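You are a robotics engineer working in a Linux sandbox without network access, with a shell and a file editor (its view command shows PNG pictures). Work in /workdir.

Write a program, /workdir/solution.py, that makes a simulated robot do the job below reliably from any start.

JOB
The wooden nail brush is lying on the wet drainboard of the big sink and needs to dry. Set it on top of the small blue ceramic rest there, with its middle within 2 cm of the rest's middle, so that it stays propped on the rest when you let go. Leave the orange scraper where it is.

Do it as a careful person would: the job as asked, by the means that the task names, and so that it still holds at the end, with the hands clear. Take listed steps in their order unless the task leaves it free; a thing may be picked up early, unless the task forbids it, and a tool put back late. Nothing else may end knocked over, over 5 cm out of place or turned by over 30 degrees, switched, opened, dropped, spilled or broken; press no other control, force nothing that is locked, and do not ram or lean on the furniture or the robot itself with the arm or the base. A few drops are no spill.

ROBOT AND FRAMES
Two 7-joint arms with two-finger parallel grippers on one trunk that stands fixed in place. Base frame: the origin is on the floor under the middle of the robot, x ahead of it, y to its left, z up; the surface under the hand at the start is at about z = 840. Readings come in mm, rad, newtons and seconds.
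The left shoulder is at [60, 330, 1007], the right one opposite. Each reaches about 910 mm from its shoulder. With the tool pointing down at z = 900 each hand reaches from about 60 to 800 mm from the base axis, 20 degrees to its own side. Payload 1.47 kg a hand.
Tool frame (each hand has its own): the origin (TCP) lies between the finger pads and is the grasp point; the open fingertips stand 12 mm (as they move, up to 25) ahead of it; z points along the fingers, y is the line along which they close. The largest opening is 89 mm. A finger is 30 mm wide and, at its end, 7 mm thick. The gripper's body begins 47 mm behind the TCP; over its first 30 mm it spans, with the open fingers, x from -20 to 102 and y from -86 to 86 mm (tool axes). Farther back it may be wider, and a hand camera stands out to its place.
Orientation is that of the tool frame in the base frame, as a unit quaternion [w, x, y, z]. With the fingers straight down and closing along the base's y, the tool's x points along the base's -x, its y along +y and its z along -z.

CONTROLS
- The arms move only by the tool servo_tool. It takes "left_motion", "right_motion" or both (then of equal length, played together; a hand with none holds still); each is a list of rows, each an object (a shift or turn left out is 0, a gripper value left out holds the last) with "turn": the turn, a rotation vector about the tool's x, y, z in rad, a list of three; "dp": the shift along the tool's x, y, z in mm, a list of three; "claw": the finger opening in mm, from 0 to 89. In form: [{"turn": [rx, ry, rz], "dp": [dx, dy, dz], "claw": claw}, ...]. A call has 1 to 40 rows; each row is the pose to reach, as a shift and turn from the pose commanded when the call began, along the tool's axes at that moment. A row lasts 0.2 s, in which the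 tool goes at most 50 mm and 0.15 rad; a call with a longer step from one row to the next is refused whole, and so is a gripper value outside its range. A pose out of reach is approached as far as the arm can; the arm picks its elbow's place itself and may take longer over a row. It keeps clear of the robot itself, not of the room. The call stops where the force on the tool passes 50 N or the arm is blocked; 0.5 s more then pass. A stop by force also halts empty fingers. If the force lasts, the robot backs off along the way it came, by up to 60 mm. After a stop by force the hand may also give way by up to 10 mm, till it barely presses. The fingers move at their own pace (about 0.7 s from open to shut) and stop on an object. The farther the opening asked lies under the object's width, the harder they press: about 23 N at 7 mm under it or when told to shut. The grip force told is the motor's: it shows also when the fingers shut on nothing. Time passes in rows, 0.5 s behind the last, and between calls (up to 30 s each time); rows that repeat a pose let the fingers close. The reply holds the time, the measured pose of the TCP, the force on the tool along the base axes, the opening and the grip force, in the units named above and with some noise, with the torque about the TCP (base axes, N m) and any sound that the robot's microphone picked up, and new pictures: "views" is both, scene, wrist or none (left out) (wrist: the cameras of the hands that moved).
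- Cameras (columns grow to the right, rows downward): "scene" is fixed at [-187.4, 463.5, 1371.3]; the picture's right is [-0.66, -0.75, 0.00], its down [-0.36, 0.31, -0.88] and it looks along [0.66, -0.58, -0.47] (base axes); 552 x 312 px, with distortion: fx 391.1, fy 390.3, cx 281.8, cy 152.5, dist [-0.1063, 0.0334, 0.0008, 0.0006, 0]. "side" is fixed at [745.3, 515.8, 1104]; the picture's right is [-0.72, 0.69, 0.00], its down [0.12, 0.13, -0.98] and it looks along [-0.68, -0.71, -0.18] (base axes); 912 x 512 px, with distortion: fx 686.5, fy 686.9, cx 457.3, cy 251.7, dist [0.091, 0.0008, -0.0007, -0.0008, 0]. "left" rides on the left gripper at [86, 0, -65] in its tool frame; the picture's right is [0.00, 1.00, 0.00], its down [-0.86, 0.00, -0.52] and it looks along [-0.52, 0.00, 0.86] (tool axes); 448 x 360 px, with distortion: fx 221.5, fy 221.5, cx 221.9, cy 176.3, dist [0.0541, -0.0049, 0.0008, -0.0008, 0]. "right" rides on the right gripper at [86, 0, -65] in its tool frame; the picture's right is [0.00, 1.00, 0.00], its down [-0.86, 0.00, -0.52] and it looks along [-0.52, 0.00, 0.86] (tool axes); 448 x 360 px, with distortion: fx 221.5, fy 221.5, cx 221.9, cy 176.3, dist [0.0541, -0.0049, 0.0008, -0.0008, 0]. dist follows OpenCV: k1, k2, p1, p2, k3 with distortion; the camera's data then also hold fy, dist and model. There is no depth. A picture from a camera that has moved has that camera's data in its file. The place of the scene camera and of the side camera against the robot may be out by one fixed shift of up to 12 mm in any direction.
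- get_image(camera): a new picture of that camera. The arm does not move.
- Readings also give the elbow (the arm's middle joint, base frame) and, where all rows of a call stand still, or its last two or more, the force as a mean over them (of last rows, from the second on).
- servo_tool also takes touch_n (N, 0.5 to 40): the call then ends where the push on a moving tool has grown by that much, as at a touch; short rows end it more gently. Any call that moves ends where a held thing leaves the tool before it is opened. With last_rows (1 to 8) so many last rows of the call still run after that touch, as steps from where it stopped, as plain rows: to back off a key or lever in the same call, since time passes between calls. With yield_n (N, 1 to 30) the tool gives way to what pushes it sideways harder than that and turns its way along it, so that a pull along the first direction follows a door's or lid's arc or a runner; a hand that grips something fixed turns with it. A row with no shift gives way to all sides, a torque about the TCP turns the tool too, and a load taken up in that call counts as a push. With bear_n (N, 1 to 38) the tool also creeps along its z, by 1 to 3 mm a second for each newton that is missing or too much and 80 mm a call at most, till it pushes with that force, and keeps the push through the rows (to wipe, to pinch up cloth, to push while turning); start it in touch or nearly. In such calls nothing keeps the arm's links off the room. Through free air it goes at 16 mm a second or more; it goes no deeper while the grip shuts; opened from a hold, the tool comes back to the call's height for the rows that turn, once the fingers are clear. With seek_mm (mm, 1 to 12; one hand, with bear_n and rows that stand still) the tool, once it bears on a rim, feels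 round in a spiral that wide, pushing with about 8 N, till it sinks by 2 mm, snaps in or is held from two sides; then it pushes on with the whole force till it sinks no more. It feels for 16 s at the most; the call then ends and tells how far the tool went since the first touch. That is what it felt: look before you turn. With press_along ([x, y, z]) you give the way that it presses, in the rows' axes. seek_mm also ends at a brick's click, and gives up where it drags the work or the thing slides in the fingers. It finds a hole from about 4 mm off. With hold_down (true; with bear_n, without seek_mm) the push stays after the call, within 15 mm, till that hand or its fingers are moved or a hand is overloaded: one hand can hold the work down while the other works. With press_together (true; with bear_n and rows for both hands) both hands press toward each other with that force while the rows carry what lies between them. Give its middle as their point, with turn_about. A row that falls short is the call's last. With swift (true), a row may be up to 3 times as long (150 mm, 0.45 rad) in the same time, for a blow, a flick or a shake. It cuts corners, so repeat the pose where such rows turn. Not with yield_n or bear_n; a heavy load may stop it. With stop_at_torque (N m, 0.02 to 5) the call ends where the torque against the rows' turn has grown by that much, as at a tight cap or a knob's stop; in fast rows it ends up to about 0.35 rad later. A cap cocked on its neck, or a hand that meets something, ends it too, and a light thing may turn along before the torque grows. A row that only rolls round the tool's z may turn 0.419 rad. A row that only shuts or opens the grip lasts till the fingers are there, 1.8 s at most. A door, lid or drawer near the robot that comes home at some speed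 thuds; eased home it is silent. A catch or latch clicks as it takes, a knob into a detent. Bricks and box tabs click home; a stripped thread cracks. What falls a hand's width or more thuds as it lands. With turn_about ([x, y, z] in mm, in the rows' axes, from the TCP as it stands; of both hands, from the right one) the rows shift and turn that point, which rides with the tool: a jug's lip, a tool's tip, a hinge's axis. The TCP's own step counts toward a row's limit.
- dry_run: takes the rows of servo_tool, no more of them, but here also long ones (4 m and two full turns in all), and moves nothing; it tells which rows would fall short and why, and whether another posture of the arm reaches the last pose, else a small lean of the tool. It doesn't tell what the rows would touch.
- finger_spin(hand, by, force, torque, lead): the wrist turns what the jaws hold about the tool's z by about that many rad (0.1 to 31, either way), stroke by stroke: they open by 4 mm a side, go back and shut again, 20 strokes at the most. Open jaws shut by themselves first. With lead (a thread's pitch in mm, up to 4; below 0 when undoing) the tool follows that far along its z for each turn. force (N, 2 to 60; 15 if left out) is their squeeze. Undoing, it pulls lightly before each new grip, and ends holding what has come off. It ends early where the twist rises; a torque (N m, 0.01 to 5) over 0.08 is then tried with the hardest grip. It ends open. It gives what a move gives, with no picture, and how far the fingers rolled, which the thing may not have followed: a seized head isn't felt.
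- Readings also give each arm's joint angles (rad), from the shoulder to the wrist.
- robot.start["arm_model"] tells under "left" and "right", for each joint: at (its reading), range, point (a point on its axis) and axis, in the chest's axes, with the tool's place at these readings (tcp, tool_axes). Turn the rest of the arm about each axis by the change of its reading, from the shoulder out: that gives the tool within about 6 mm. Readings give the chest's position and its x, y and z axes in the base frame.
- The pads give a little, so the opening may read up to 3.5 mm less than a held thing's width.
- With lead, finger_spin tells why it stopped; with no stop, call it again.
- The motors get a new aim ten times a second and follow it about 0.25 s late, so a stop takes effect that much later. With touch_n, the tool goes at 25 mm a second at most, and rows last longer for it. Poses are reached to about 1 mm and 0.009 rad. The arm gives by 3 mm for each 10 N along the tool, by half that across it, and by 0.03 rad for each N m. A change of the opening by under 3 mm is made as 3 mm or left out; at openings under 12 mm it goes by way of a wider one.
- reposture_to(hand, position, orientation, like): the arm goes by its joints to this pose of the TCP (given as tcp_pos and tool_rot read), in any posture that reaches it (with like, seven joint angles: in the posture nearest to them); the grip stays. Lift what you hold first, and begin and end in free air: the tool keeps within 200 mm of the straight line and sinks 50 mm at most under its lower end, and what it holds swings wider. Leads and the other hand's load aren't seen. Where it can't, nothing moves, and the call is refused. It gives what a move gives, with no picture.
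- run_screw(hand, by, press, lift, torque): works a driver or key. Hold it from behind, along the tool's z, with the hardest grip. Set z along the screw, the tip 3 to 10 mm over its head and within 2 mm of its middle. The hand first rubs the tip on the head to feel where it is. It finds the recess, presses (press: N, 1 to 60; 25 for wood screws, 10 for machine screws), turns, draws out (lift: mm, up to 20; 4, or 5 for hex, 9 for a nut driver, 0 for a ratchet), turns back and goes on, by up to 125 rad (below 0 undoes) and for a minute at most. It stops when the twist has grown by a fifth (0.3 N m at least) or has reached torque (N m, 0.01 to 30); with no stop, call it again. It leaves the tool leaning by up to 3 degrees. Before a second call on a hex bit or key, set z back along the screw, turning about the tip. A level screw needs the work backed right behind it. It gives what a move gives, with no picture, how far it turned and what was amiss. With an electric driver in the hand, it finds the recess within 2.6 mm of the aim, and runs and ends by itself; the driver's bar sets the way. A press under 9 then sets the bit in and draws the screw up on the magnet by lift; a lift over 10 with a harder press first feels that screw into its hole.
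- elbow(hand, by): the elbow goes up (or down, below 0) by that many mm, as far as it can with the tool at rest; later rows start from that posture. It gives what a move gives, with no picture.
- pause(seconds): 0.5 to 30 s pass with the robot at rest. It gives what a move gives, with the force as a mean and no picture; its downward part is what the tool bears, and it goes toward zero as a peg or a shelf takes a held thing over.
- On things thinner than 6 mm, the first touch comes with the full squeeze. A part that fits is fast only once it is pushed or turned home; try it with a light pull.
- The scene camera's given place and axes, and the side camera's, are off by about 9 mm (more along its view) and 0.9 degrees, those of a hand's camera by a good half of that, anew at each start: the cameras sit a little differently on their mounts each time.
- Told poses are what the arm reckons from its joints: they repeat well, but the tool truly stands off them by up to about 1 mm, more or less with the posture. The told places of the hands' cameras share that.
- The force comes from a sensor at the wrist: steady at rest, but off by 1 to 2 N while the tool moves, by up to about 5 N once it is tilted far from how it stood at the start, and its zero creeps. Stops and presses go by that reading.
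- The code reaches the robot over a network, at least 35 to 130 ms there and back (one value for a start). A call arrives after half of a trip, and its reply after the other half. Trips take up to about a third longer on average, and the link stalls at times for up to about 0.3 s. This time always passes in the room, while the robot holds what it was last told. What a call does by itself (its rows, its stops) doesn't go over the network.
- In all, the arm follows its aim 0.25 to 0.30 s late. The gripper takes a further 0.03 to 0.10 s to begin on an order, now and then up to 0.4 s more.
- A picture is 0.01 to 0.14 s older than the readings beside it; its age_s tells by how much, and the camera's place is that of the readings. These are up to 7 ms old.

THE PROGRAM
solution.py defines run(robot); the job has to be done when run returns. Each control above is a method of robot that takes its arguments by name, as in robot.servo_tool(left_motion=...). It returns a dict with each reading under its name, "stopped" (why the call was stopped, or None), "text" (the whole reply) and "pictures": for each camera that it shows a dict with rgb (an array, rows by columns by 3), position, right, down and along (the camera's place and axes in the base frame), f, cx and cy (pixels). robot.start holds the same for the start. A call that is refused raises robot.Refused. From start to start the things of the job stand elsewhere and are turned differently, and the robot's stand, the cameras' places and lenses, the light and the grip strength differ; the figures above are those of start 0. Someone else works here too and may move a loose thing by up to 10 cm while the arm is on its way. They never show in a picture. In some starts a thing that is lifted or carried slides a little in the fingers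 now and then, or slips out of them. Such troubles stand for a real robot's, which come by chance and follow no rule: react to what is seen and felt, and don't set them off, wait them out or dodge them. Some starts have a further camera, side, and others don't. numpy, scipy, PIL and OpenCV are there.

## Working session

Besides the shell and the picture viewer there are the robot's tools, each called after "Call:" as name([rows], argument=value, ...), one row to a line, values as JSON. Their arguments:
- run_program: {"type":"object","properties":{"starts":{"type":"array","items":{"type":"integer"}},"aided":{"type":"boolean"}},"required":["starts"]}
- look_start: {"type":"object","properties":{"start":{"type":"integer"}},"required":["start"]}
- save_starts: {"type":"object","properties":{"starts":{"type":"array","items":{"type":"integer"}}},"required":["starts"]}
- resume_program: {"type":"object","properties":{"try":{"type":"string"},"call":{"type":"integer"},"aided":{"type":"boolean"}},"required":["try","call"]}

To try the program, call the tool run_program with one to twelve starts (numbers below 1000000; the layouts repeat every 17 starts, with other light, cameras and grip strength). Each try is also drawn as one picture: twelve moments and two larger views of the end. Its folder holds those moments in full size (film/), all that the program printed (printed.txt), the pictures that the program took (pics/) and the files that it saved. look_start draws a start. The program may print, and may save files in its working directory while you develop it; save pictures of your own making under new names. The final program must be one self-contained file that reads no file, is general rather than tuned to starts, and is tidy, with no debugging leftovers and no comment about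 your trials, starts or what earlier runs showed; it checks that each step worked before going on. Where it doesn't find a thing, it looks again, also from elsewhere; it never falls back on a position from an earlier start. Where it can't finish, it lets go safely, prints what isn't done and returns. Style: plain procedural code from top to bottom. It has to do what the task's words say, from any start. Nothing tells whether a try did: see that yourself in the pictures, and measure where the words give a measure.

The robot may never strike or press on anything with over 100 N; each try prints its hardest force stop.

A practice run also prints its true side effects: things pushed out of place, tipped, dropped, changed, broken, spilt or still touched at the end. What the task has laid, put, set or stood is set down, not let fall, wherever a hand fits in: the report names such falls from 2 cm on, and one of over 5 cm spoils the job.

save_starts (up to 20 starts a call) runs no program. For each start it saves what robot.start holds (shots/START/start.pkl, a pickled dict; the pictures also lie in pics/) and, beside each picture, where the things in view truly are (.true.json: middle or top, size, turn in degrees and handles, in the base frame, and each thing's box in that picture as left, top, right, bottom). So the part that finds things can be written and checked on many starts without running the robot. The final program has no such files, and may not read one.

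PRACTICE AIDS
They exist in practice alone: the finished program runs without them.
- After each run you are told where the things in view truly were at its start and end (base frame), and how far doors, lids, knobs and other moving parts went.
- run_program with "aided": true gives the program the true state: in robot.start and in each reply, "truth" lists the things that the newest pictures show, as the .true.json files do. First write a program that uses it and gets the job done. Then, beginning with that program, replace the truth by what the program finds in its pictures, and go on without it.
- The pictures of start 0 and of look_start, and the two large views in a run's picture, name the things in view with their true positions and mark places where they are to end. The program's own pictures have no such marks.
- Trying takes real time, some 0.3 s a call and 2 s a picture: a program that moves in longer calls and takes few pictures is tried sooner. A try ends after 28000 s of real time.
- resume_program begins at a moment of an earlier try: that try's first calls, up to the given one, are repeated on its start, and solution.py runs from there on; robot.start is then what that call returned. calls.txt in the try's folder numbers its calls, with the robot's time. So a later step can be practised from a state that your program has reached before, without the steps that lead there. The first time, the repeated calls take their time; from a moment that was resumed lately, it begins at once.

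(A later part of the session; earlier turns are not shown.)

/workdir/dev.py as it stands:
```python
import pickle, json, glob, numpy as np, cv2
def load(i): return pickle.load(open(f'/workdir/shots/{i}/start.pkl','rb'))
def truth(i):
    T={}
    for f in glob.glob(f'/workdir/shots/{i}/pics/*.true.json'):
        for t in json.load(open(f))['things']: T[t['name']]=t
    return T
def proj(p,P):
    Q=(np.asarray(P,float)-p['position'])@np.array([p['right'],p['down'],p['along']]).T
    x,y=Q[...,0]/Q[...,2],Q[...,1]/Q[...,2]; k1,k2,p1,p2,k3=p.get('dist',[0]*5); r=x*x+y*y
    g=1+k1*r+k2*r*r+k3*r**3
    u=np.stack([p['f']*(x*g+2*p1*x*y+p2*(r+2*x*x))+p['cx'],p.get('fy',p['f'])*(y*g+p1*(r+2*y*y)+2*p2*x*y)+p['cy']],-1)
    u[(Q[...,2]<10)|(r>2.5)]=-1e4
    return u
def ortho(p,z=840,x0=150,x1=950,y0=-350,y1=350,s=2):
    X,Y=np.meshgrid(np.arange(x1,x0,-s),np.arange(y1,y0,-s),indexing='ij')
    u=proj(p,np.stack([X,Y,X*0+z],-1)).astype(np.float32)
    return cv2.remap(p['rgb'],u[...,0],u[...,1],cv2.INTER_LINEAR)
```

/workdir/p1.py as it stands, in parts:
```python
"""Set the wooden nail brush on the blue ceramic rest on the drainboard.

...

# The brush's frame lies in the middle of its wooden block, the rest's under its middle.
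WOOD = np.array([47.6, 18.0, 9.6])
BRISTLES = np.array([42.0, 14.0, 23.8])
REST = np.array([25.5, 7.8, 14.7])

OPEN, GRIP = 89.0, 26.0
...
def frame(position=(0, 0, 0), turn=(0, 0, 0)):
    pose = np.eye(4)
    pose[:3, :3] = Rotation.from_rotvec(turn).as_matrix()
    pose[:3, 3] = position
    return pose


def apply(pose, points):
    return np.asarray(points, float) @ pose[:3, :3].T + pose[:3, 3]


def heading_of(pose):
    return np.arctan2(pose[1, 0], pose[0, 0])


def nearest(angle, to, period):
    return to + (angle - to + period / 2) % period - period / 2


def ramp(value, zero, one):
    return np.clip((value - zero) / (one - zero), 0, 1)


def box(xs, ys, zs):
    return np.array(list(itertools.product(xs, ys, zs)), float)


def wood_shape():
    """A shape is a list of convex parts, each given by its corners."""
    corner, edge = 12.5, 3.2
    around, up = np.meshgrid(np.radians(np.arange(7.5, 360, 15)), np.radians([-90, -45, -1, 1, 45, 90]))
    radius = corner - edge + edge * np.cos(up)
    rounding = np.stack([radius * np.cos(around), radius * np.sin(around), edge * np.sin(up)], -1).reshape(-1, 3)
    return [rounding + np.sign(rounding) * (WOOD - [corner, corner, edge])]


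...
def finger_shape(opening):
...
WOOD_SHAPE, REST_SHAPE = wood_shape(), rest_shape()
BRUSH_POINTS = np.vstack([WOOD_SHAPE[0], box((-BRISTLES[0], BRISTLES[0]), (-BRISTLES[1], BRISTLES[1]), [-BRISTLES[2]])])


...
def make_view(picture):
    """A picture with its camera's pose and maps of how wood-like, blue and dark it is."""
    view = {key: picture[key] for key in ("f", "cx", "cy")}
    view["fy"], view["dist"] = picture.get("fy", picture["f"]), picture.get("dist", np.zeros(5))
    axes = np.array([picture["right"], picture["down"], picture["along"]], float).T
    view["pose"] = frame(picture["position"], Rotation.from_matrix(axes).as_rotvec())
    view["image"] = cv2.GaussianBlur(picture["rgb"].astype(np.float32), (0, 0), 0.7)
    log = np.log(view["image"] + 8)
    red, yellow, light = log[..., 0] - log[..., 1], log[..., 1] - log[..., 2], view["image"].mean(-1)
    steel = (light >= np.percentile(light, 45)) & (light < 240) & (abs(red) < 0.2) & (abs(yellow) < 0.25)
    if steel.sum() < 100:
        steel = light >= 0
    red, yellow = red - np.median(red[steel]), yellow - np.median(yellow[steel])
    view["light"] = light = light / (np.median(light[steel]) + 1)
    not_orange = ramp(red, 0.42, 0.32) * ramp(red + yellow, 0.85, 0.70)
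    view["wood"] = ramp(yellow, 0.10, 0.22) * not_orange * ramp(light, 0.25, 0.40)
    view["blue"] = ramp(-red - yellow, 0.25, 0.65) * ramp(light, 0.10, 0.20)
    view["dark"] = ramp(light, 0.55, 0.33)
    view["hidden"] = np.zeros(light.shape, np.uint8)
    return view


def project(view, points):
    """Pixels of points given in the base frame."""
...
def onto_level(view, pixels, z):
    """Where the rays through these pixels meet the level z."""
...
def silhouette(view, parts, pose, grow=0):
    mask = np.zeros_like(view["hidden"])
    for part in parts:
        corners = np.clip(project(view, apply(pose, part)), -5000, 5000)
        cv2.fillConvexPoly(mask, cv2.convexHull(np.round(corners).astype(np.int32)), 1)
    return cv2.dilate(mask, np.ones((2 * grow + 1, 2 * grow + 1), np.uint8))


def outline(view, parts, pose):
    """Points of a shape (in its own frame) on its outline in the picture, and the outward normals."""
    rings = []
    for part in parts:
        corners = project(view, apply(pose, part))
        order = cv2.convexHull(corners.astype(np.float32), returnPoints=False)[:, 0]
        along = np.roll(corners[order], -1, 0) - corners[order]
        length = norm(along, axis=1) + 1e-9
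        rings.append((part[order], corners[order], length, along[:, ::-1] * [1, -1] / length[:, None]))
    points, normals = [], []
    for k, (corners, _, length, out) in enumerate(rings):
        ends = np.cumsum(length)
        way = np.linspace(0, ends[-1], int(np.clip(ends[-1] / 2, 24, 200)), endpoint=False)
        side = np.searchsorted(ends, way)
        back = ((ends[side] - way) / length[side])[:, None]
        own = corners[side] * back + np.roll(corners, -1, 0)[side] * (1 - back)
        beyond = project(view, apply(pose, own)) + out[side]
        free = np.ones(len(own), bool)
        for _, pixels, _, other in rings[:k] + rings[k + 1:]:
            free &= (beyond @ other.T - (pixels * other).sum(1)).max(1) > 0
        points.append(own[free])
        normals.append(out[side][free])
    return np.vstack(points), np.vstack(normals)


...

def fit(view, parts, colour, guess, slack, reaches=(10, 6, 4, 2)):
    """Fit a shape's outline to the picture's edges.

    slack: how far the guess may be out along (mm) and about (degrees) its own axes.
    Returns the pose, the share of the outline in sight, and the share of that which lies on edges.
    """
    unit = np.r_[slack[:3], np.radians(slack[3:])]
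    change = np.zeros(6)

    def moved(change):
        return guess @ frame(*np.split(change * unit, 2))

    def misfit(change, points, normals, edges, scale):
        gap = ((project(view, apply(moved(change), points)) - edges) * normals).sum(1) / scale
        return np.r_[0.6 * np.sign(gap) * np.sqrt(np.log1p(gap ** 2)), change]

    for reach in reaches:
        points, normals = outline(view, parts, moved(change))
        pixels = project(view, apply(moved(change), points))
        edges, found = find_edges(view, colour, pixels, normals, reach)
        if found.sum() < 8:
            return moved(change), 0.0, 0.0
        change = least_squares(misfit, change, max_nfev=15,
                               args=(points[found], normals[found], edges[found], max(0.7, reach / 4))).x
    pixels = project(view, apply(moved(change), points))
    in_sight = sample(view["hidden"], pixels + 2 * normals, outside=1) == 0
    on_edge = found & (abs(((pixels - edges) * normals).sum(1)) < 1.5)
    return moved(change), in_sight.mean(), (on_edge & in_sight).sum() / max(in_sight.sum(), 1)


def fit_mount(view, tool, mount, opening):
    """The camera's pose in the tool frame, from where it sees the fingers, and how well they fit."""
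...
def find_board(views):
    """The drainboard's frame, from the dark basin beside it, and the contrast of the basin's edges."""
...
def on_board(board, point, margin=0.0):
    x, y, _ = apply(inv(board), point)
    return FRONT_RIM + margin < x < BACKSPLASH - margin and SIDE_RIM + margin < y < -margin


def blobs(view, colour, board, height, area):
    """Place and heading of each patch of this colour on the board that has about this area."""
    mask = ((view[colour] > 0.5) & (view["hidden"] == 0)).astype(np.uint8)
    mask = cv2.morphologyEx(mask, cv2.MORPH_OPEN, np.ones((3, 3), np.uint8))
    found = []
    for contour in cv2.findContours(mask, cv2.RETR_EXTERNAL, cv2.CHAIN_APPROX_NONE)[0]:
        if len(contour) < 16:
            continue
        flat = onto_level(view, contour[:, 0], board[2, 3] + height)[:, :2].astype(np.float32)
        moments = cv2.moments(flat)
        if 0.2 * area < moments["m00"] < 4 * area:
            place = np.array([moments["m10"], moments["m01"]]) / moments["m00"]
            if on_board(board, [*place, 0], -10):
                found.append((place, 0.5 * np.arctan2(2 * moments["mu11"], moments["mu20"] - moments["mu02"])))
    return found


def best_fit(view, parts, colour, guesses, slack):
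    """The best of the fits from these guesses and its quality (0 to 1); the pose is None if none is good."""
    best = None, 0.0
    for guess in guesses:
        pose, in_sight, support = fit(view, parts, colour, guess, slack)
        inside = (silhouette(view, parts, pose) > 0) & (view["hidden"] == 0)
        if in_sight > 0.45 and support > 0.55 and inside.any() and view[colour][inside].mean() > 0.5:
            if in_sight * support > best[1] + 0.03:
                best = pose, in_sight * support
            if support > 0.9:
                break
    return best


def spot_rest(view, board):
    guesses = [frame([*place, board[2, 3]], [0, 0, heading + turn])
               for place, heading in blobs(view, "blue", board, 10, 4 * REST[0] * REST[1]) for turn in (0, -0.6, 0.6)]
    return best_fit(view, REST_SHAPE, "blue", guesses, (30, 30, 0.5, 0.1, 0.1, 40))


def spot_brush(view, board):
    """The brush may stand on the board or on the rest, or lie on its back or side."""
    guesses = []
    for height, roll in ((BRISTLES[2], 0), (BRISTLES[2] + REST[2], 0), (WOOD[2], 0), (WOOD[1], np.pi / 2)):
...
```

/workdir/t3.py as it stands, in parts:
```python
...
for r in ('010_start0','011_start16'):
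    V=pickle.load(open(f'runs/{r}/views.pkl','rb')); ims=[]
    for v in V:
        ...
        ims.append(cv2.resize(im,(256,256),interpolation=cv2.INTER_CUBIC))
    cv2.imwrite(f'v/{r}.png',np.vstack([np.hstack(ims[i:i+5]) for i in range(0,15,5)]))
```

View /workdir/v/010_start0.png

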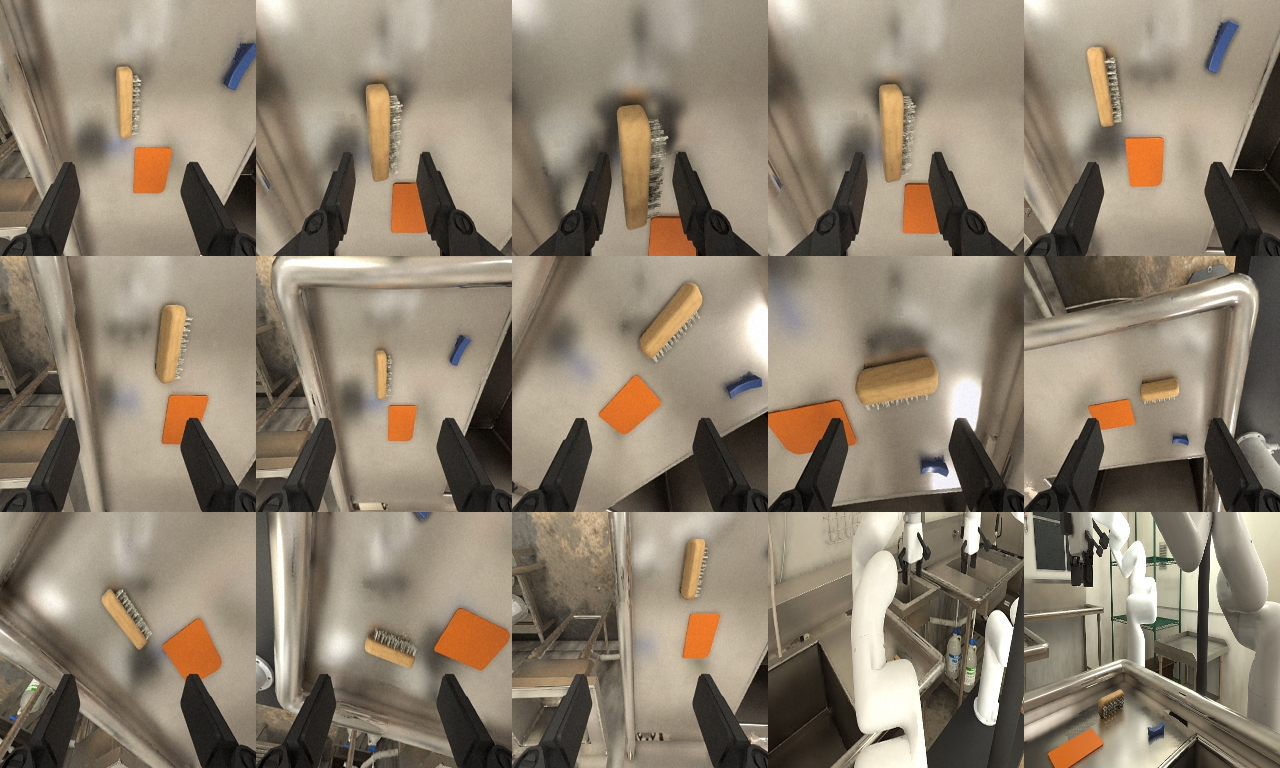

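View /workdir/v/011_start16.png

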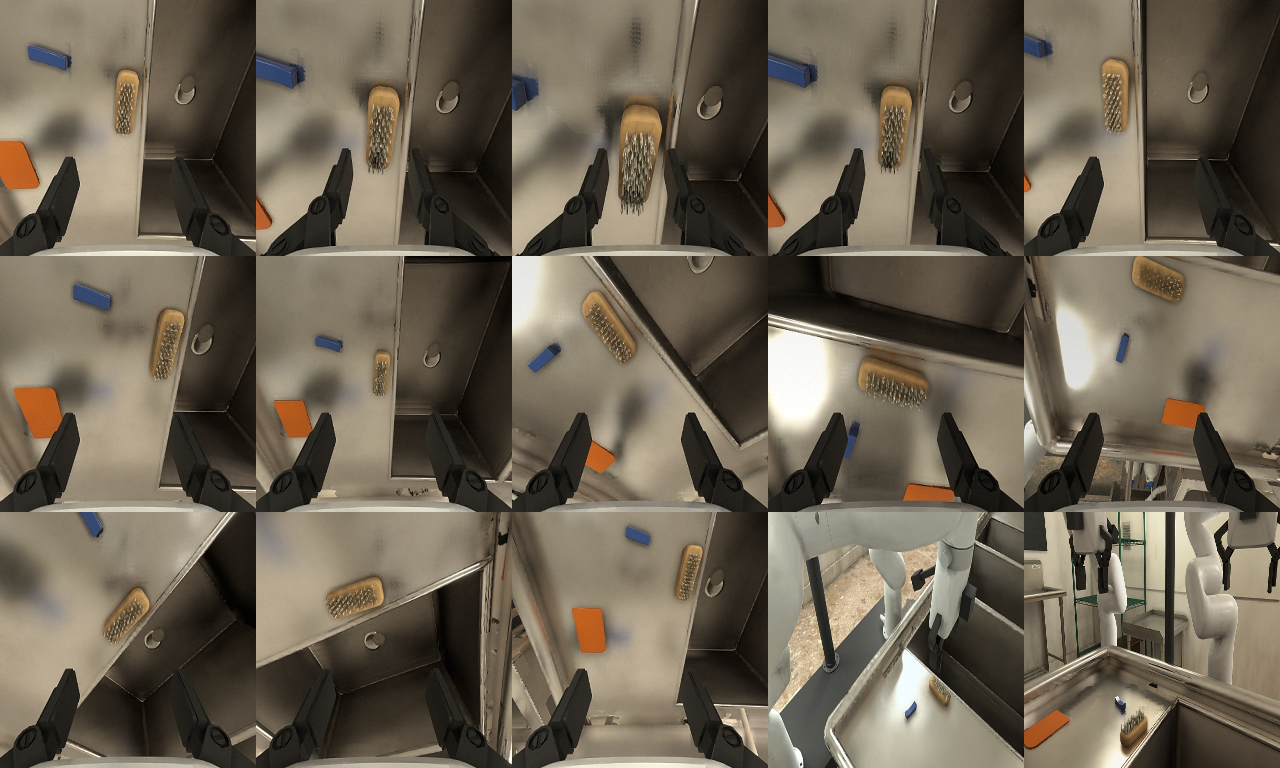

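```bash
cd /workdir && cp p1.py p1_v1.py && cp p2.py p2_v1.py && cp p3.py p3_v1.py && python3 - <<'EOF'
s=open('p1.py').read()
def rep(a,b):
    global s
    assert s.count(a)==1,(a,s.count(a))
    s=s.replace(a,b)
rep('''# The brush's frame lies in the middle of its wooden block, the rest's under its middle.
WOOD = np.array([47.6, 18.0, 9.6])
BRISTLES = np.array([42.0, 14.0, 23.8])
REST = np.array([25.5, 7.8, 14.7])
''','''# The brush's frame lies in its middle, z from the bristles to the wood. The rest's lies under its middle.
BRUSH = np.array([47.6, 18.0, 16.7])        # half sizes
WOOD = np.array([47.6, 18.0, 9.6])
REST = np.array([25.5, 7.8, 14.7])          # half length, half width, height
LIES = (0.0, np.pi, 1.34, -1.34)            # the brush's roll on its bristles, its back and its sides
''')
rep('''    return [rounding + np.sign(rounding) * (WOOD - [corner, corner, edge])]
''','''    return [rounding + np.sign(rounding) * (WOOD - [corner, corner, edge]) + BRUSH - WOOD]
''')
rep('''BRUSH_POINTS = np.vstack([WOOD_SHAPE[0], box((-BRISTLES[0], BRISTLES[0]), (-BRISTLES[1], BRISTLES[1]), [-BRISTLES[2]])])
''','''BRISTLE_SHAPE = [box((-40, 40), (-13.5, 13.5), (-BRUSH[2], BRUSH[2] - 2 * WOOD[2]))]
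BRUSH_POINTS = np.vstack(WOOD_SHAPE + BRISTLE_SHAPE)
''')
rep('''maps of how wood-like, blue and dark it is."""''','''maps of how wood-like, blue, dark and bristly it is."""''')
rep('''    view["hidden"] = np.zeros(light.shape, np.uint8)
''','''    smooth = cv2.GaussianBlur(light, (0, 0), 1.5)
    view["bristly"] = ramp(cv2.GaussianBlur(abs(light - smooth) / (smooth + 0.2), (0, 0), 1.5), 0.02, 0.04)
    view["hidden"] = np.zeros(light.shape, np.uint8)
''')
rep('''def outline(view, parts, pose):
    """Points of a shape (in its own frame) on its outline in the picture, and the outward normals."""
    rings = []
    for part in parts:
''','''def outline(view, parts, screens, pose):
    """Points of a shape (in its own frame) on its outline in the picture, and the outward normals.

    screens: further parts that only hide the shape.
    """
    rings = []
    for part in [*parts, *screens]:
''')
rep('''in enumerate(rings):''','''in enumerate(rings[:len(parts)]):''')
rep('''def fit(view, parts, colour, guess, slack, reaches=(10, 6, 4, 2)):''','''def fit(view, parts, colour, guess, slack, reaches=(10, 6, 4, 2), screens=()):''')
rep('''outline(view, parts, moved(change))''','''outline(view, parts, screens, moved(change))''')
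i=s.index('def blobs(')
s=s[:i]+'''def blobs(view, colour, board, height, area):
    """Place and heading of each patch of this colour on the board that has about this area."""
    mask = ((view[colour] > 0.5) & (view["hidden"] == 0)).astype(np.uint8)
    for step in (cv2.MORPH_CLOSE, cv2.MORPH_OPEN):
        mask = cv2.morphologyEx(mask, step, np.ones((3, 3), np.uint8))
    found = []
    for contour in cv2.findContours(mask, cv2.RETR_EXTERNAL, cv2.CHAIN_APPROX_NONE)[0]:
        if len(contour) < 16:
            continue
        flat = onto_level(view, contour[:, 0], board[2, 3] + height)[:, :2].astype(np.float32)
        moments = cv2.moments(cv2.convexHull(flat))
        if 0.2 * area < moments["m00"] < 4 * area:
            place = np.array([moments["m10"], moments["m01"]]) / moments["m00"]
            if on_board(board, [*place, 0], -10):
                found.append((place, 0.5 * np.arctan2(2 * moments["mu11"], moments["mu20"] - moments["mu02"])))
    return found


def mean_in(view, kind, mask):
    inside = (mask > 0) & (view["hidden"] == 0)
    return view[kind][inside].sum() / max(inside.sum(), 1)


def fit_rest(view, guess):
    """The rest's pose near a guess, and how well it matches the picture (0 to 1)."""
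    pose, in_sight, support = fit(view, REST_SHAPE, "blue", guess, (30, 30, 0.5, 0.1, 0.1, 40))
    good = in_sight > 0.45 and support > 0.55 and mean_in(view, "blue", silhouette(view, REST_SHAPE, pose)) > 0.5
    return pose, good * in_sight * support


def fit_brush(view, guess, slack):
    """The brush's pose near a guess, and how well it matches the picture (0 to 1)."""
    bristles_in_front = apply(inv(guess), view["pose"][:3, 3])[2] < -BRUSH[2]
    screens = BRISTLE_SHAPE if bristles_in_front else []
    pose, in_sight, support = fit(view, WOOD_SHAPE, "wood", guess, slack, screens=screens)
    wood, bristles = silhouette(view, WOOD_SHAPE, pose), silhouette(view, BRISTLE_SHAPE, pose)
    wood, bristles = (wood > bristles, bristles) if bristles_in_front else (wood, bristles > wood)
    core = cv2.erode(wood.astype(np.uint8), np.ones((9, 9), np.uint8))
    amiss = (core.sum() * mean_in(view, "bristly", core) + bristles.sum() * (1 - mean_in(view, "bristly", bristles)))
    good = in_sight > 0.45 and support > 0.55 and mean_in(view, "wood", wood) > 0.6
    return pose, good * in_sight * support * (1 - amiss / (core.sum() + bristles.sum() + 1) / 2)


def best_of(fits):
    """The best pose and its quality; earlier fits win ties. The pose is None if no fit is good."""
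    best = None, 0.0
    for pose, quality in fits:
        if quality > best[1] + 0.03:
            best = pose, quality
        if quality > 0.92:
            break
    return best


def spot_rest(view, board):
    return best_of(fit_rest(view, frame([*place, board[2, 3]], [0, 0, heading + turn]))
                   for place, heading in blobs(view, "blue", board, 10, 4 * REST[0] * REST[1]) for turn in (0, -0.6, 0.6))


def spot_brush(view, board):
    """The brush may lie on the board or on the rest, any side up."""
    guesses = []
    for turn, lie, height in itertools.product((0, -0.4, 0.4), LIES, (BRUSH[2], BRUSH[2] + REST[2])):
        wood_height = height + (BRUSH[2] - WOOD[2]) * np.cos(lie)
        for place, heading in blobs(view, "wood", board, wood_height + 3, 4 * WOOD[0] * WOOD[1]):
            wood = frame([*place, board[2, 3] + wood_height], [0, 0, heading + turn]) @ frame(turn=[lie, 0, 0])
            guesses.append(wood @ frame(WOOD - BRUSH))
    return best_of(fit_brush(view, guess, (30, 8, 8, 4, 6, 20)) for guess in guesses)


SPOT = {"brush": spot_brush, "rest": spot_rest}
'''
rep('''def nearest(angle''','''def roll_of(pose):
    return np.arctan2(pose[2, 1], pose[2, 2])


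def nearest(angle''')
open('p1.py','w').write(s)
EOF
cat > t4.py <<'EOF'
from p1 import *
import pickle,sys,time,dev
np.set_printoptions(suppress=True)
def rep(tag,v,B,t):
    t0=time.time(); p,q=spot_brush(v,B)
    print(tag,'None' if p is None else f"err {np.round(p[:3,3]-t['centre'],1)} dyaw {np.degrees(nearest(heading_of(p)-np.radians(t['yaw']),0,np.pi)):.1f} zax {np.round(p[:3,2],2)} q {q:.2f}",'true tilt',t['tilt'],f"{time.time()-t0:.1f}s")
    return p
for r in sys.argv[1:]:
    V=pickle.load(open(f'runs/{r}/views.pkl','rb')); ims=[]
    for k,d in enumerate(V):
        v=make_view(d['pic']); v.update({k:d[k] for k in('pose','hidden') if k in d})
        t=[x for x in d['truth'] if x['name']=='nail brush'][0]
        p=rep(f'{r} {k}',v,d['board'],t)
        c=project(v,np.array(t['centre'],float)); s=int(160*v['f']/norm(v['pose'][:3,3]-t['centre']))
        im=d['pic']['rgb'][...,::-1].copy()
        if p is not None:
            for sh,col in((WOOD_SHAPE,(0,255,0)),(BRISTLE_SHAPE,(0,0,255))): cv2.drawContours(im,cv2.findContours(silhouette(v,sh,p),0,1)[0],-1,col,1)
        m=(np.stack([v['bristly'],v['wood'],v['wood']],-1)*255).astype(np.uint8)
        ims.append(np.hstack([cv2.resize(cv2.getRectSubPix(i,(s,s),tuple(map(float,c))),(200,200)) for i in(im,m)]))
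    cv2.imwrite(f'v/{r}.png',np.vstack([np.hstack(ims[i:i+3]) for i in range(0,15,3)]))
EOF
python3 t4.py 010_start0 011_start16
```

```text
010_start0 0 err [ 0.1 -1.4 -0.7] dyaw 0.1 zax [-0.   -0.97  0.24] q 0.92 true tilt 77 0.2s
010_start0 1 err [-0.5 -1.   0.7] dyaw -0.1 zax [ 0.   -0.97  0.23] q 0.89 true tilt 77 0.9s
010_start0 2 err [-0.9 -0.9  0.8] dyaw -0.2 zax [-0.   -0.97  0.24] q 0.91 true tilt 77 0.9s
010_start0 3 err [-0.7 -1.   0.3] dyaw -0.1 zax [ 0.   -0.97  0.23] q 0.90 true tilt 77 0.9s
010_start0 4 err [-0.  -1.1  0.4] dyaw -0.6 zax [-0.01 -0.97  0.22] q 0.97 true tilt 77 0.2s
010_start0 5 err [  2.2  -0.9 -21. ] dyaw -2.7 zax [-0.12 -0.28  0.95] q 0.86 true tilt 77 0.9s
010_start0 6 err [-4.  -0.6  7.7] dyaw -0.1 zax [ 0.01 -0.99  0.13] q 0.74 true tilt 77 0.9s
010_start0 7 err [-1.  -0.6 -0.8] dyaw -0.2 zax [-0.01 -0.97  0.24] q 0.91 true tilt 77 0.9s
010_start0 8 err [-0.4 -7.4 -5.4] dyaw -0.6 zax [-0.02  0.24  0.97] q 0.91 true tilt 77 0.2s
010_start0 9 err [ -0.8 -13.4   2.5] dyaw 9.2 zax [0.19 0.   0.98] q 0.75 true tilt 77 0.9s
010_start0 10 err [-0.5 -1.1  0.5] dyaw -0.5 zax [-0.   -0.97  0.22] q 0.96 true tilt 77 0.2s
010_start0 11 err [-0.3 -0.9  1.1] dyaw -1.5 zax [-0.02 -0.97  0.22] q 0.95 true tilt 77 0.2s
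010_start0 12 err [ 0.4 -7.2 -9.1] dyaw -1.5 zax [-0.05 -0.09  0.99] q 0.97 true tilt 77 0.3s
010_start0 13 None true tilt 77 0.0s
010_start0 14 err [ -3.7 -12.2  -1.4] dyaw -0.9 zax [-0.01 -0.97  0.24] q 0.84 true tilt 77 1.7s
011_start16 0 err [ 0.1 -0.5  0.9] dyaw -0.3 zax [-0.01  0.01 -1.  ] q 0.87 true tilt 180 0.8s
011_start16 1 err [0.5 0.1 0.4] dyaw -0.4 zax [-0.01 -0.   -1.  ] q 0.82 true tilt 180 0.9s
011_start16 2 err [-4.4  0.6  1.1] dyaw 0.0 zax [ 0.08  0.03 -1.  ] q 0.60 true tilt 180 0.9s
011_start16 3 err [-1.6  0.1  0.4] dyaw -0.5 zax [ 0.03  0.   -1.  ] q 0.81 true tilt 180 0.9s
011_start16 4 err [ 0.2 -0.2  1.2] dyaw -0.4 zax [-0.  0. -1.] q 0.88 true tilt 180 0.9s
011_start16 5 err [ 0.8 -0.4 -0.5] dyaw -1.0 zax [-0.05 -0.01 -1.  ] q 0.73 true tilt 180 0.9s
011_start16 6 err [ 1.3 -0.6 -2.4] dyaw -1.1 zax [ 0.01  0.02 -1.  ] q 0.86 true tilt 180 0.8s
011_start16 7 err [0.4 0.4 0.4] dyaw -0.3 zax [-0.01 -0.01 -1.  ] q 0.83 true tilt 180 0.8s
011_start16 8 None true tilt 180 0.9s
011_start16 9 err [  0.4   1.2 -12.8] dyaw -0.2 zax [-0.01  0.01  1.  ] q 0.70 true tilt 180 0.8s
011_start16 10 err [ 1.  -0.5 -3.4] dyaw -1.7 zax [-0.   -0.02 -1.  ] q 0.81 true tilt 180 0.8s
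011_start16 11 err [ 0.9 -0.8  0.5] dyaw -0.6 zax [ 0.01  0.01 -1.  ] q 0.81 true tilt 180 0.9s
011_start16 12 err [-0.1 -0.7  0.2] dyaw -0.6 zax [ 0.01 -0.   -1.  ] q 0.70 true tilt 180 0.8s
011_start16 13 err [-1.2 -9.1 15.9] dyaw -10.4 zax [ 0.12 -0.01 -0.99] q 0.73 true tilt 180 0.8s
011_start16 14 err [12.8 21.  -6.6] dyaw 11.3 zax [-0.08 -0.12  0.99] q 0.62 true tilt 180 0.9s
```

View /workdir/v/011_start16.png

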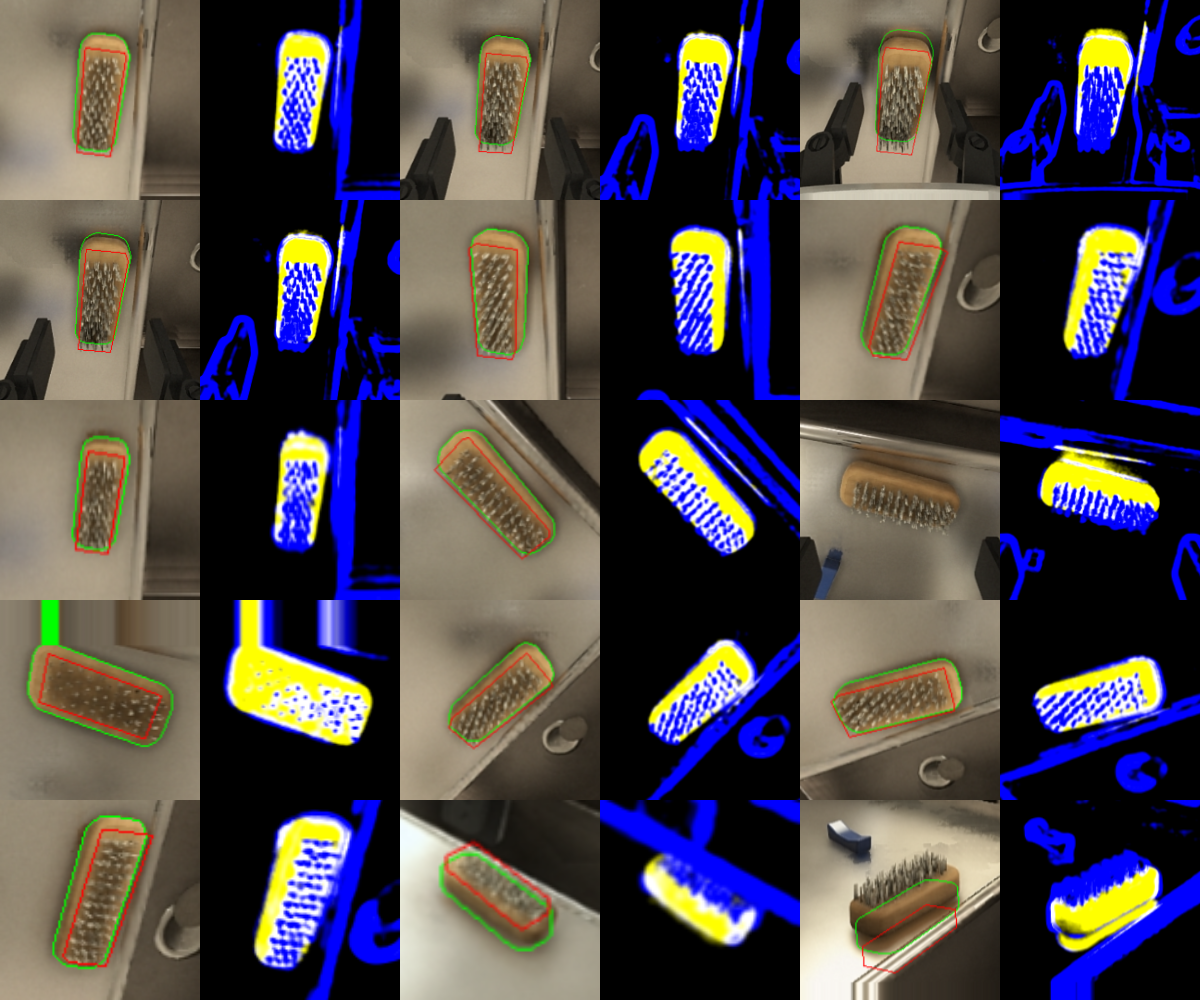

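```bash
cd /workdir && python3 - <<'EOF'
s=open('p1.py').read()
i=s.index('def fit_brush('); j=s.index('def best_of(')
s=s[:i]+'''def fit_brush(view, guess, slack):
    """The brush's pose near a guess, and how well it matches the picture (about 1 at best)."""
    bristles_in_front = apply(inv(guess), view["pose"][:3, 3])[2] < -BRUSH[2]
    pose, in_sight, support = fit(view, WOOD_SHAPE, "wood", guess, slack, screens=BRISTLE_SHAPE * bristles_in_front)
    wood, core, around = (silhouette(view, WOOD_SHAPE, pose, grow) for grow in (0, -4, 3))
    bristles = silhouette(view, BRISTLE_SHAPE, pose)
    front = bristles * bristles_in_front
    if in_sight < 0.45 or support < 0.55 or mean_in(view, "wood", wood > front) < 0.6:
        return pose, 0.0
    bristles, core = (bristles > around) | (front > 0), core > front
    texture = (bristles.sum() * (2 * mean_in(view, "bristly", bristles) - 1) - core.sum() * mean_in(view, "bristly", core))
    strayed = ((pose[2, 3] - guess[2, 3]) / 30) ** 2 + (nearest(roll_of(pose) - roll_of(guess), 0, 2 * np.pi) / 0.6) ** 2
    return pose, in_sight * support * (1 + 0.4 * texture / wood.sum()) / (1 + strayed)


'''+s[j:]
s=s.replace('''    return cv2.dilate(mask, np.ones((2 * grow + 1, 2 * grow + 1), np.uint8))''','''    return (cv2.dilate if grow > 0 else cv2.erode)(mask, np.ones((2 * abs(grow) + 1,) * 2, np.uint8))''')
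s=s.replace('''        if quality > 0.92:
            break
''','')
s=s.replace("bristles_in_front = apply(inv(guess), view[\"pose\"][:3, 3])[2] < -BRUSH[2]","bristles_in_front = bool(apply(inv(guess), view[\"pose\"][:3, 3])[2] < -BRUSH[2])")
open('p1.py','w').write(s)
EOF
python3 t4.py 010_start0 011_start16
cat > t1.py <<'EOF'
from p1 import *
import dev,sys,time
def tool(r,h):
    q=r[h+'_tool_rot']; return frame(r[h+'_tcp_pos'],Rotation.from_quat([q[1],q[2],q[3],q[0]]).as_rotvec())
for i in map(int,sys.argv[1:]):
    s=dev.load(i); T=dev.truth(i); V={c:make_view(p) for c,p in s['pictures'].items()}; t=time.time(); q=[]
    for h in('left','right'):
        v=V[h]; tl=tool(s,h); m,sup=fit_mount(v,tl,inv(tl)@v['pose'],s[h+'_gripper_width']); q.append(round(sup,2))
        if sup>.35: v['pose']=tl@m
        v['hidden']=silhouette(v,finger_shape(88.8)+[box((-20,20),(s*45,s*90),(-45,-22)) for s in (-1,1)],tl,3)
    B,c=find_board([V['left'],V['right']])
    for nm,f in (('nail brush',spot_brush),):
        o=[]
        for c,v in V.items():
            r=f(v,B)
            o.append(f'{c}: -' if r[0] is None else f"{c}: {norm(r[0][:2,3]-T[nm]['centre'][:2]):.1f}mm {np.degrees(nearest(heading_of(r[0])-np.radians(T[nm]['yaw']),0,np.pi)):.0f}d z{r[0][2,3]:.0f} r{np.degrees(roll_of(r[0])):.0f} q{r[1]:.2f}")
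        print(i,nm[:5],' | '.join(o))
EOF
python3 t1.py $(seq 0 16)
```

```text
010_start0 0 err [ 0.1 -1.4 -0.7] dyaw 0.1 zax [-0.   -0.97  0.24] q 1.02 true tilt 77 0.9s
010_start0 1 err [-0.5 -1.   0.7] dyaw -0.1 zax [ 0.   -0.97  0.23] q 0.98 true tilt 77 1.0s
010_start0 2 err [-0.9 -0.9  0.8] dyaw -0.2 zax [-0.   -0.97  0.24] q 1.01 true tilt 77 1.1s
010_start0 3 err [-0.7 -1.   0.3] dyaw -0.1 zax [ 0.   -0.97  0.23] q 0.99 true tilt 77 1.0s
010_start0 4 err [-0.  -1.1  0.4] dyaw -0.6 zax [-0.01 -0.97  0.22] q 1.18 true tilt 77 1.0s
010_start0 5 err [ 0.  -1.1 -0.4] dyaw -0.2 zax [-0.   -0.97  0.23] q 0.91 true tilt 77 1.0s
010_start0 6 err [ 0.8 -1.1 -2.3] dyaw -0.1 zax [-0.   -0.98  0.19] q 0.77 true tilt 77 1.0s
010_start0 7 err [-1.  -0.6 -0.8] dyaw -0.2 zax [-0.01 -0.97  0.24] q 0.96 true tilt 77 1.0s
010_start0 8 err [-0.7 -0.6  0. ] dyaw -0.7 zax [-0.02 -0.98  0.21] q 0.95 true tilt 77 1.0s
010_start0 9 err [ -0.8 -13.4   2.5] dyaw 9.2 zax [0.19 0.   0.98] q 0.78 true tilt 77 1.0s
010_start0 10 err [-0.3 -1.9 -4.2] dyaw 3.9 zax [ 0.04 -0.99  0.15] q 1.15 true tilt 77 0.9s
010_start0 11 err [-0.3 -0.9  1.1] dyaw -1.5 zax [-0.02 -0.97  0.22] q 1.21 true tilt 77 0.9s
010_start0 12 err [ 0.1 -0.8 -0.6] dyaw -0.6 zax [-0.01 -0.98  0.22] q 0.96 true tilt 77 0.9s
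010_start0 13 None true tilt 77 0.0s
010_start0 14 err [ -3.7 -12.2  -1.4] dyaw -0.9 zax [-0.01 -0.97  0.24] q 1.08 true tilt 77 1.7s
011_start16 0 err [ 0.1 -0.5  0.9] dyaw -0.3 zax [-0.01  0.01 -1.  ] q 1.14 true tilt 180 0.8s
011_start16 1 err [0.5 0.1 0.4] dyaw -0.4 zax [-0.01 -0.   -1.  ] q 1.07 true tilt 180 0.9s
011_start16 2 err [-4.4  0.6  1.1] dyaw 0.0 zax [ 0.08  0.03 -1.  ] q 0.79 true tilt 180 0.9s
011_start16 3 err [-1.6  0.1  0.4] dyaw -0.5 zax [ 0.03  0.   -1.  ] q 1.07 true tilt 180 0.9s
011_start16 4 err [ 0.2 -0.2  1.2] dyaw -0.4 zax [-0.  0. -1.] q 1.15 true tilt 180 0.9s
011_start16 5 err [ 0.7  0.1 -2.7] dyaw -2.1 zax [-0.01 -0.01 -1.  ] q 0.90 true tilt 180 0.9s
011_start16 6 err [ 1.3 -0.6 -2.4] dyaw -1.1 zax [ 0.01  0.02 -1.  ] q 1.10 true tilt 180 0.8s
011_start16 7 err [0.4 0.4 0.4] dyaw -0.3 zax [-0.01 -0.01 -1.  ] q 1.10 true tilt 180 0.9s
011_start16 8 None true tilt 180 0.9s
011_start16 9 err [0.2 1.3 1.2] dyaw -0.2 zax [ 0.02 -0.   -1.  ] q 0.88 true tilt 180 0.8s
011_start16 10 err [ 1.  -0.5 -3.4] dyaw -1.7 zax [-0.   -0.02 -1.  ] q 1.06 true tilt 180 0.8s
011_start16 11 err [ 0.9 -0.8  0.3] dyaw -0.7 zax [ 0.01  0.   -1.  ] q 1.11 true tilt 180 0.8s
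011_start16 12 err [-0.1 -0.7  0.2] dyaw -0.6 zax [ 0.01 -0.   -1.  ] q 0.91 true tilt 180 0.8s
011_start16 13 err [-1.2 -9.1 15.9] dyaw -10.4 zax [ 0.12 -0.01 -0.99] q 0.94 true tilt 180 0.8s
011_start16 14 err [-2.5  7.9 -2.5] dyaw 7.8 zax [ 0.02 -0.01 -1.  ] q 0.65 true tilt 180 0.9s
0 nail  scene: 16.5mm 1d z858 r75 q0.99 | right: 1.1mm -1d z848 r-0 q0.86 | left: - | side: 9.0mm -2d z856 r1 q1.05
1 nail  scene: 12.3mm 0d z858 r-0 q0.97 | right: 2.5mm 0d z857 r0 q0.96 | left: 3.5mm -1d z875 r180 q0.64 | side: 8.6mm -0d z855 r-3 q0.97
2 nail  scene: 19.3mm -8d z860 r-77 q0.93 | right: 2.7mm 1d z859 r0 q0.93 | left: 1.7mm -1d z857 r-0 q0.96 | side: 7.8mm 2d z870 r1 q1.01
3 nail  scene: 6.2mm -1d z859 r0 q0.98 | right: 2.4mm 0d z856 r-0 q0.87 | left: 5.8mm -2d z858 r-0 q0.97 | side: 12.4mm 1d z852 r4 q0.64
4 nail  scene: 8.5mm -21d z858 r76 q1.01 | right: 3.8mm -0d z856 r0 q0.78 | left: - | side: 3.7mm 2d z860 r-0 q0.97
5 nail  scene: 18.8mm 4d z858 r-1 q0.92 | right: - | left: 4.0mm -0d z859 r-2 q0.77 | side: 28.7mm 4d z862 r-179 q0.95
6 nail  scene: 30.1mm -2d z858 r72 q0.95 | right: 1.9mm 2d z853 r-2 q0.62 | left: 11.0mm -3d z860 r-75 q0.86 | side: 7.0mm -2d z861 r-0 q1.01
7 nail  scene: - | right: 7.3mm 1d z871 r179 q1.00 | left: 2.3mm -0d z855 r0 q0.91 | side: 24.8mm -3d z871 r-1 q0.96
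8 nail  scene: 12.3mm 5d z857 r-74 q0.97 | right: 5.6mm 1d z874 r180 q0.72 | left: 4.0mm -2d z858 r0 q0.87 | side: 11.5mm -0d z871 r-0 q0.83
9 nail  scene: 10.2mm 6d z861 r-70 q0.93 | right: 18.2mm 3d z871 r-1 q0.97 | left: - | side: 5.4mm -12d z857 r1 q1.02
10 nail  scene: 1.8mm -1d z852 r-1 q0.92 | right: 3.9mm -0d z857 r-0 q0.97 | left: 3.3mm -1d z857 r0 q0.98 | side: 11.2mm -1d z870 r2 q1.01
11 nail  scene: 25.4mm 1d z854 r-3 q0.95 | right: 0.7mm 1d z856 r1 q0.97 | left: 4.0mm -2d z850 r1 q0.95 | side: 42.5mm 7d z862 r180 q0.99
12 nail  scene: 5.5mm -1d z853 r3 q0.88 | right: 2.0mm 1d z858 r-0 q0.98 | left: 2.1mm -0d z849 r0 q0.91 | side: 4.7mm -1d z871 r-1 q0.99
13 nail  scene: 6.4mm 4d z855 r1 q0.91 | right: 5.0mm -1d z865 r180 q0.53 | left: 3.6mm -1d z857 r-1 q0.94 | side: 4.8mm -6d z859 r-1 q0.87
14 nail  scene: 13.9mm -1d z859 r-78 q0.91 | right: 0.6mm 1d z857 r-1 q0.84 | left: 2.7mm 3d z852 r-0 q0.84 | side: 29.7mm -2d z858 r-1 q0.97
15 nail  scene: 13.3mm 5d z874 r77 q1.12 | right: 1.5mm -1d z857 r-0 q0.97 | left: 1.2mm -2d z856 r-0 q0.95 | side: 8.9mm 0d z859 r1 q0.96
16 nail  scene: 11.2mm -1d z856 r-0 q0.91 | right: 16.0mm 4d z874 r1 q0.98 | left: 5.8mm -2d z857 r-0 q1.00 | side: 12.7mm -1d z861 r-1 q0.92
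```

```bash
cd /workdir && python3 - <<'EOF'
s=open('p1.py').read()
def rep(a,b):
    global s
    assert s.count(a)==1,(a,s.count(a))
    s=s.replace(a,b)
rep('''    view["bristly"] = ramp(cv2.GaussianBlur(abs(light - smooth) / (smooth + 0.2), (0, 0), 1.5), 0.02, 0.04)
''','''    rough = cv2.GaussianBlur(abs(light - smooth) / (smooth + 0.2), (0, 0), 1.5)
    view["bristly"] = ramp(rough, 0.02, 0.04) * ramp(cv2.GaussianBlur(view["wood"], (0, 0), 1.5), 0.98, 0.85)
''')
i=s.index('def spot_brush('); j=s.index('SPOT = ')
s=s[:i]+'''def spot_brush(view, board):
    """The brush may lie on the board or on the rest, any side up; in doubt it stands on the board."""
    fits = []
    for lie, support, turn in itertools.product(LIES, (0, REST[2]), (0, -0.4, 0.4)):
        height = support + BRUSH[2] + (BRUSH[2] - WOOD[2]) * np.cos(lie)
        for place, heading in blobs(view, "wood", board, height + 3, 4 * WOOD[0] * WOOD[1]):
            wood = frame([*place, board[2, 3] + height], [0, 0, heading + turn]) @ frame(turn=[lie, 0, 0])
            pose, quality = fit_brush(view, wood @ frame(WOOD - BRUSH), (30, 8, 8, 4, 6, 20))
            fits.append((pose, quality * (0.88 if lie else 1) * (0.95 if support else 1)))
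    return best_of(fits)


'''+s[j:]
open('p1.py','w').write(s)
EOF
python3 t4.py 010_start0 011_start16; python3 t1.py $(seq 0 16)
```

```text
010_start0 0 err [ 0.1 -1.4 -0.7] dyaw 0.1 zax [-0.   -0.97  0.24] q 0.90 true tilt 77 0.8s
010_start0 1 err [-0.5 -1.   0.7] dyaw -0.1 zax [ 0.   -0.97  0.23] q 0.86 true tilt 77 0.8s
010_start0 2 err [-0.9 -0.9  0.8] dyaw -0.2 zax [-0.   -0.97  0.24] q 0.89 true tilt 77 0.9s
010_start0 3 err [-0.7 -1.   0.3] dyaw -0.1 zax [ 0.   -0.97  0.23] q 0.87 true tilt 77 0.8s
010_start0 4 err [-0.  -1.1  0.4] dyaw -0.6 zax [-0.01 -0.97  0.22] q 1.03 true tilt 77 0.9s
010_start0 5 err [ 0.  -1.1 -0.4] dyaw -0.2 zax [-0.   -0.97  0.23] q 0.80 true tilt 77 1.0s
010_start0 6 err [ 0.8 -1.1 -2.3] dyaw -0.1 zax [-0.   -0.98  0.19] q 0.67 true tilt 77 1.0s
010_start0 7 err [-1.  -0.6 -0.8] dyaw -0.2 zax [-0.01 -0.97  0.24] q 0.85 true tilt 77 1.1s
010_start0 8 err [-0.7 -0.6  0. ] dyaw -0.7 zax [-0.02 -0.98  0.21] q 0.83 true tilt 77 1.2s
010_start0 9 err [ -0.8 -13.4   2.5] dyaw 9.2 zax [0.19 0.   0.98] q 0.78 true tilt 77 1.1s
010_start0 10 err [-0.3 -1.9 -4.2] dyaw 3.9 zax [ 0.04 -0.99  0.15] q 1.01 true tilt 77 1.1s
010_start0 11 err [-0.3 -0.9  1.1] dyaw -1.5 zax [-0.02 -0.97  0.22] q 1.06 true tilt 77 1.1s
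010_start0 12 err [ 0.1 -0.8 -0.6] dyaw -0.6 zax [-0.01 -0.98  0.22] q 0.85 true tilt 77 1.0s
010_start0 13 None true tilt 77 0.0s
010_start0 14 err [ -3.7 -12.2  -1.4] dyaw -0.9 zax [-0.01 -0.97  0.24] q 0.95 true tilt 77 2.0s
011_start16 0 err [ 0.1 -0.5  0.9] dyaw -0.3 zax [-0.01  0.01 -1.  ] q 0.99 true tilt 180 1.0s
011_start16 1 err [0.5 0.1 0.4] dyaw -0.4 zax [-0.01 -0.   -1.  ] q 0.93 true tilt 180 1.1s
011_start16 2 err [-4.4  0.6  1.1] dyaw 0.0 zax [ 0.08  0.03 -1.  ] q 0.69 true tilt 180 1.1s
011_start16 3 err [-1.6  0.1  0.4] dyaw -0.5 zax [ 0.03  0.   -1.  ] q 0.93 true tilt 180 1.1s
011_start16 4 err [ 0.2 -0.2  1.2] dyaw -0.4 zax [-0.  0. -1.] q 1.01 true tilt 180 1.0s
011_start16 5 err [ 0.7  0.1 -2.7] dyaw -2.1 zax [-0.01 -0.01 -1.  ] q 0.79 true tilt 180 1.1s
011_start16 6 err [ 1.3 -0.6 -2.4] dyaw -1.1 zax [ 0.01  0.02 -1.  ] q 0.97 true tilt 180 1.1s
011_start16 7 err [0.4 0.4 0.4] dyaw -0.3 zax [-0.01 -0.01 -1.  ] q 0.95 true tilt 180 1.1s
011_start16 8 None true tilt 180 1.3s
011_start16 9 err [  0.4   1.2 -12.8] dyaw -0.2 zax [-0.01  0.01  1.  ] q 0.72 true tilt 180 1.0s
011_start16 10 err [ 1.  -0.5 -3.4] dyaw -1.7 zax [-0.   -0.02 -1.  ] q 0.92 true tilt 180 1.0s
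011_start16 11 err [ 0.9 -0.8  0.5] dyaw -0.6 zax [ 0.01  0.01 -1.  ] q 0.93 true tilt 180 1.0s
011_start16 12 err [-0.1 -0.7  0.2] dyaw -0.6 zax [ 0.01 -0.   -1.  ] q 0.80 true tilt 180 1.1s
011_start16 13 err [-5.   2.1  1.1] dyaw -8.5 zax [ 0.06 -0.01 -1.  ] q 0.76 true tilt 180 1.1s
011_start16 14 err [12.8 21.  -6.6] dyaw 11.3 zax [-0.08 -0.12  0.99] q 0.63 true tilt 180 1.2s
0 nail  scene: 18.4mm -3d z857 r0 q0.96 | right: 1.1mm -1d z848 r-0 q0.86 | left: - | side: 9.0mm -2d z856 r1 q1.05
1 nail  scene: 12.3mm 0d z858 r-0 q0.98 | right: 2.5mm 0d z857 r0 q0.97 | left: 3.3mm -1d z861 r-0 q0.56 | side: 8.6mm -0d z855 r-3 q0.97
2 nail  scene: 13.9mm -6d z859 r2 q0.93 | right: 2.7mm 1d z859 r0 q0.93 | left: 1.7mm -1d z857 r-0 q0.96 | side: 14.8mm -5d z862 r-1 q0.98
3 nail  scene: 6.2mm -1d z859 r0 q0.99 | right: 2.4mm 0d z856 r-0 q0.87 | left: 5.8mm -2d z858 r-0 q0.97 | side: 12.4mm 1d z852 r4 q0.64
4 nail  scene: 10.9mm 1d z856 r1 q0.98 | right: 3.8mm -0d z856 r0 q0.78 | left: - | side: 3.7mm 2d z860 r-0 q0.97
5 nail  scene: 18.8mm 4d z858 r-1 q0.92 | right: - | left: 4.0mm -0d z859 r-2 q0.77 | side: 11.2mm -1d z859 r-1 q0.87
6 nail  scene: 29.3mm -1d z850 r3 q0.85 | right: 1.9mm 2d z853 r-2 q0.62 | left: 2.6mm 1d z854 r-0 q0.80 | side: 7.0mm -2d z861 r-0 q1.01
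7 nail  scene: - | right: 7.0mm 0d z856 r-0 q0.97 | left: 2.3mm -0d z855 r0 q0.92 | side: 3.8mm 3d z860 r2 q0.93
8 nail  scene: 12.0mm -5d z854 r-0 q0.95 | right: 5.5mm 1d z860 r-0 q0.59 | left: 4.0mm -2d z858 r0 q0.88 | side: 17.8mm -1d z860 r3 q0.84
9 nail  scene: 7.0mm 3d z853 r0 q0.87 | right: 7.3mm 1d z862 r-0 q0.93 | left: - | side: 5.4mm -12d z857 r1 q1.02
10 nail  scene: 1.8mm -1d z852 r-1 q0.93 | right: 3.9mm -0d z857 r-0 q0.97 | left: 3.3mm -1d z857 r0 q0.98 | side: 13.4mm 0d z860 r1 q0.96
11 nail  scene: 25.4mm 1d z854 r-3 q0.96 | right: 0.7mm 1d z856 r1 q0.97 | left: 4.0mm -2d z850 r1 q0.95 | side: 12.9mm 2d z861 r1 q0.98
12 nail  scene: 5.5mm -1d z853 r3 q0.89 | right: 2.0mm 1d z858 r-0 q0.98 | left: 2.1mm -0d z849 r0 q0.91 | side: 13.4mm -3d z865 r-3 q0.92
13 nail  scene: 6.4mm 4d z855 r1 q0.92 | right: 5.0mm -1d z865 r180 q0.47 | left: 3.6mm -1d z857 r-1 q0.94 | side: 4.8mm -6d z859 r-1 q0.87
14 nail  scene: 14.2mm -1d z854 r0 q0.81 | right: 0.6mm 1d z857 r-1 q0.85 | left: 2.7mm 3d z852 r-0 q0.84 | side: 29.7mm -2d z858 r-1 q0.98
15 nail  scene: 27.2mm -3d z860 r-1 q0.90 | right: 1.5mm -1d z857 r-0 q0.97 | left: 1.2mm -2d z856 r-0 q0.96 | side: 8.9mm 0d z859 r1 q0.96
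16 nail  scene: 11.2mm -1d z856 r-0 q0.94 | right: 9.0mm 2d z866 r2 q0.92 | left: 5.8mm -2d z857 r-0 q1.00 | side: 12.7mm -1d z861 r-1 q0.92
```

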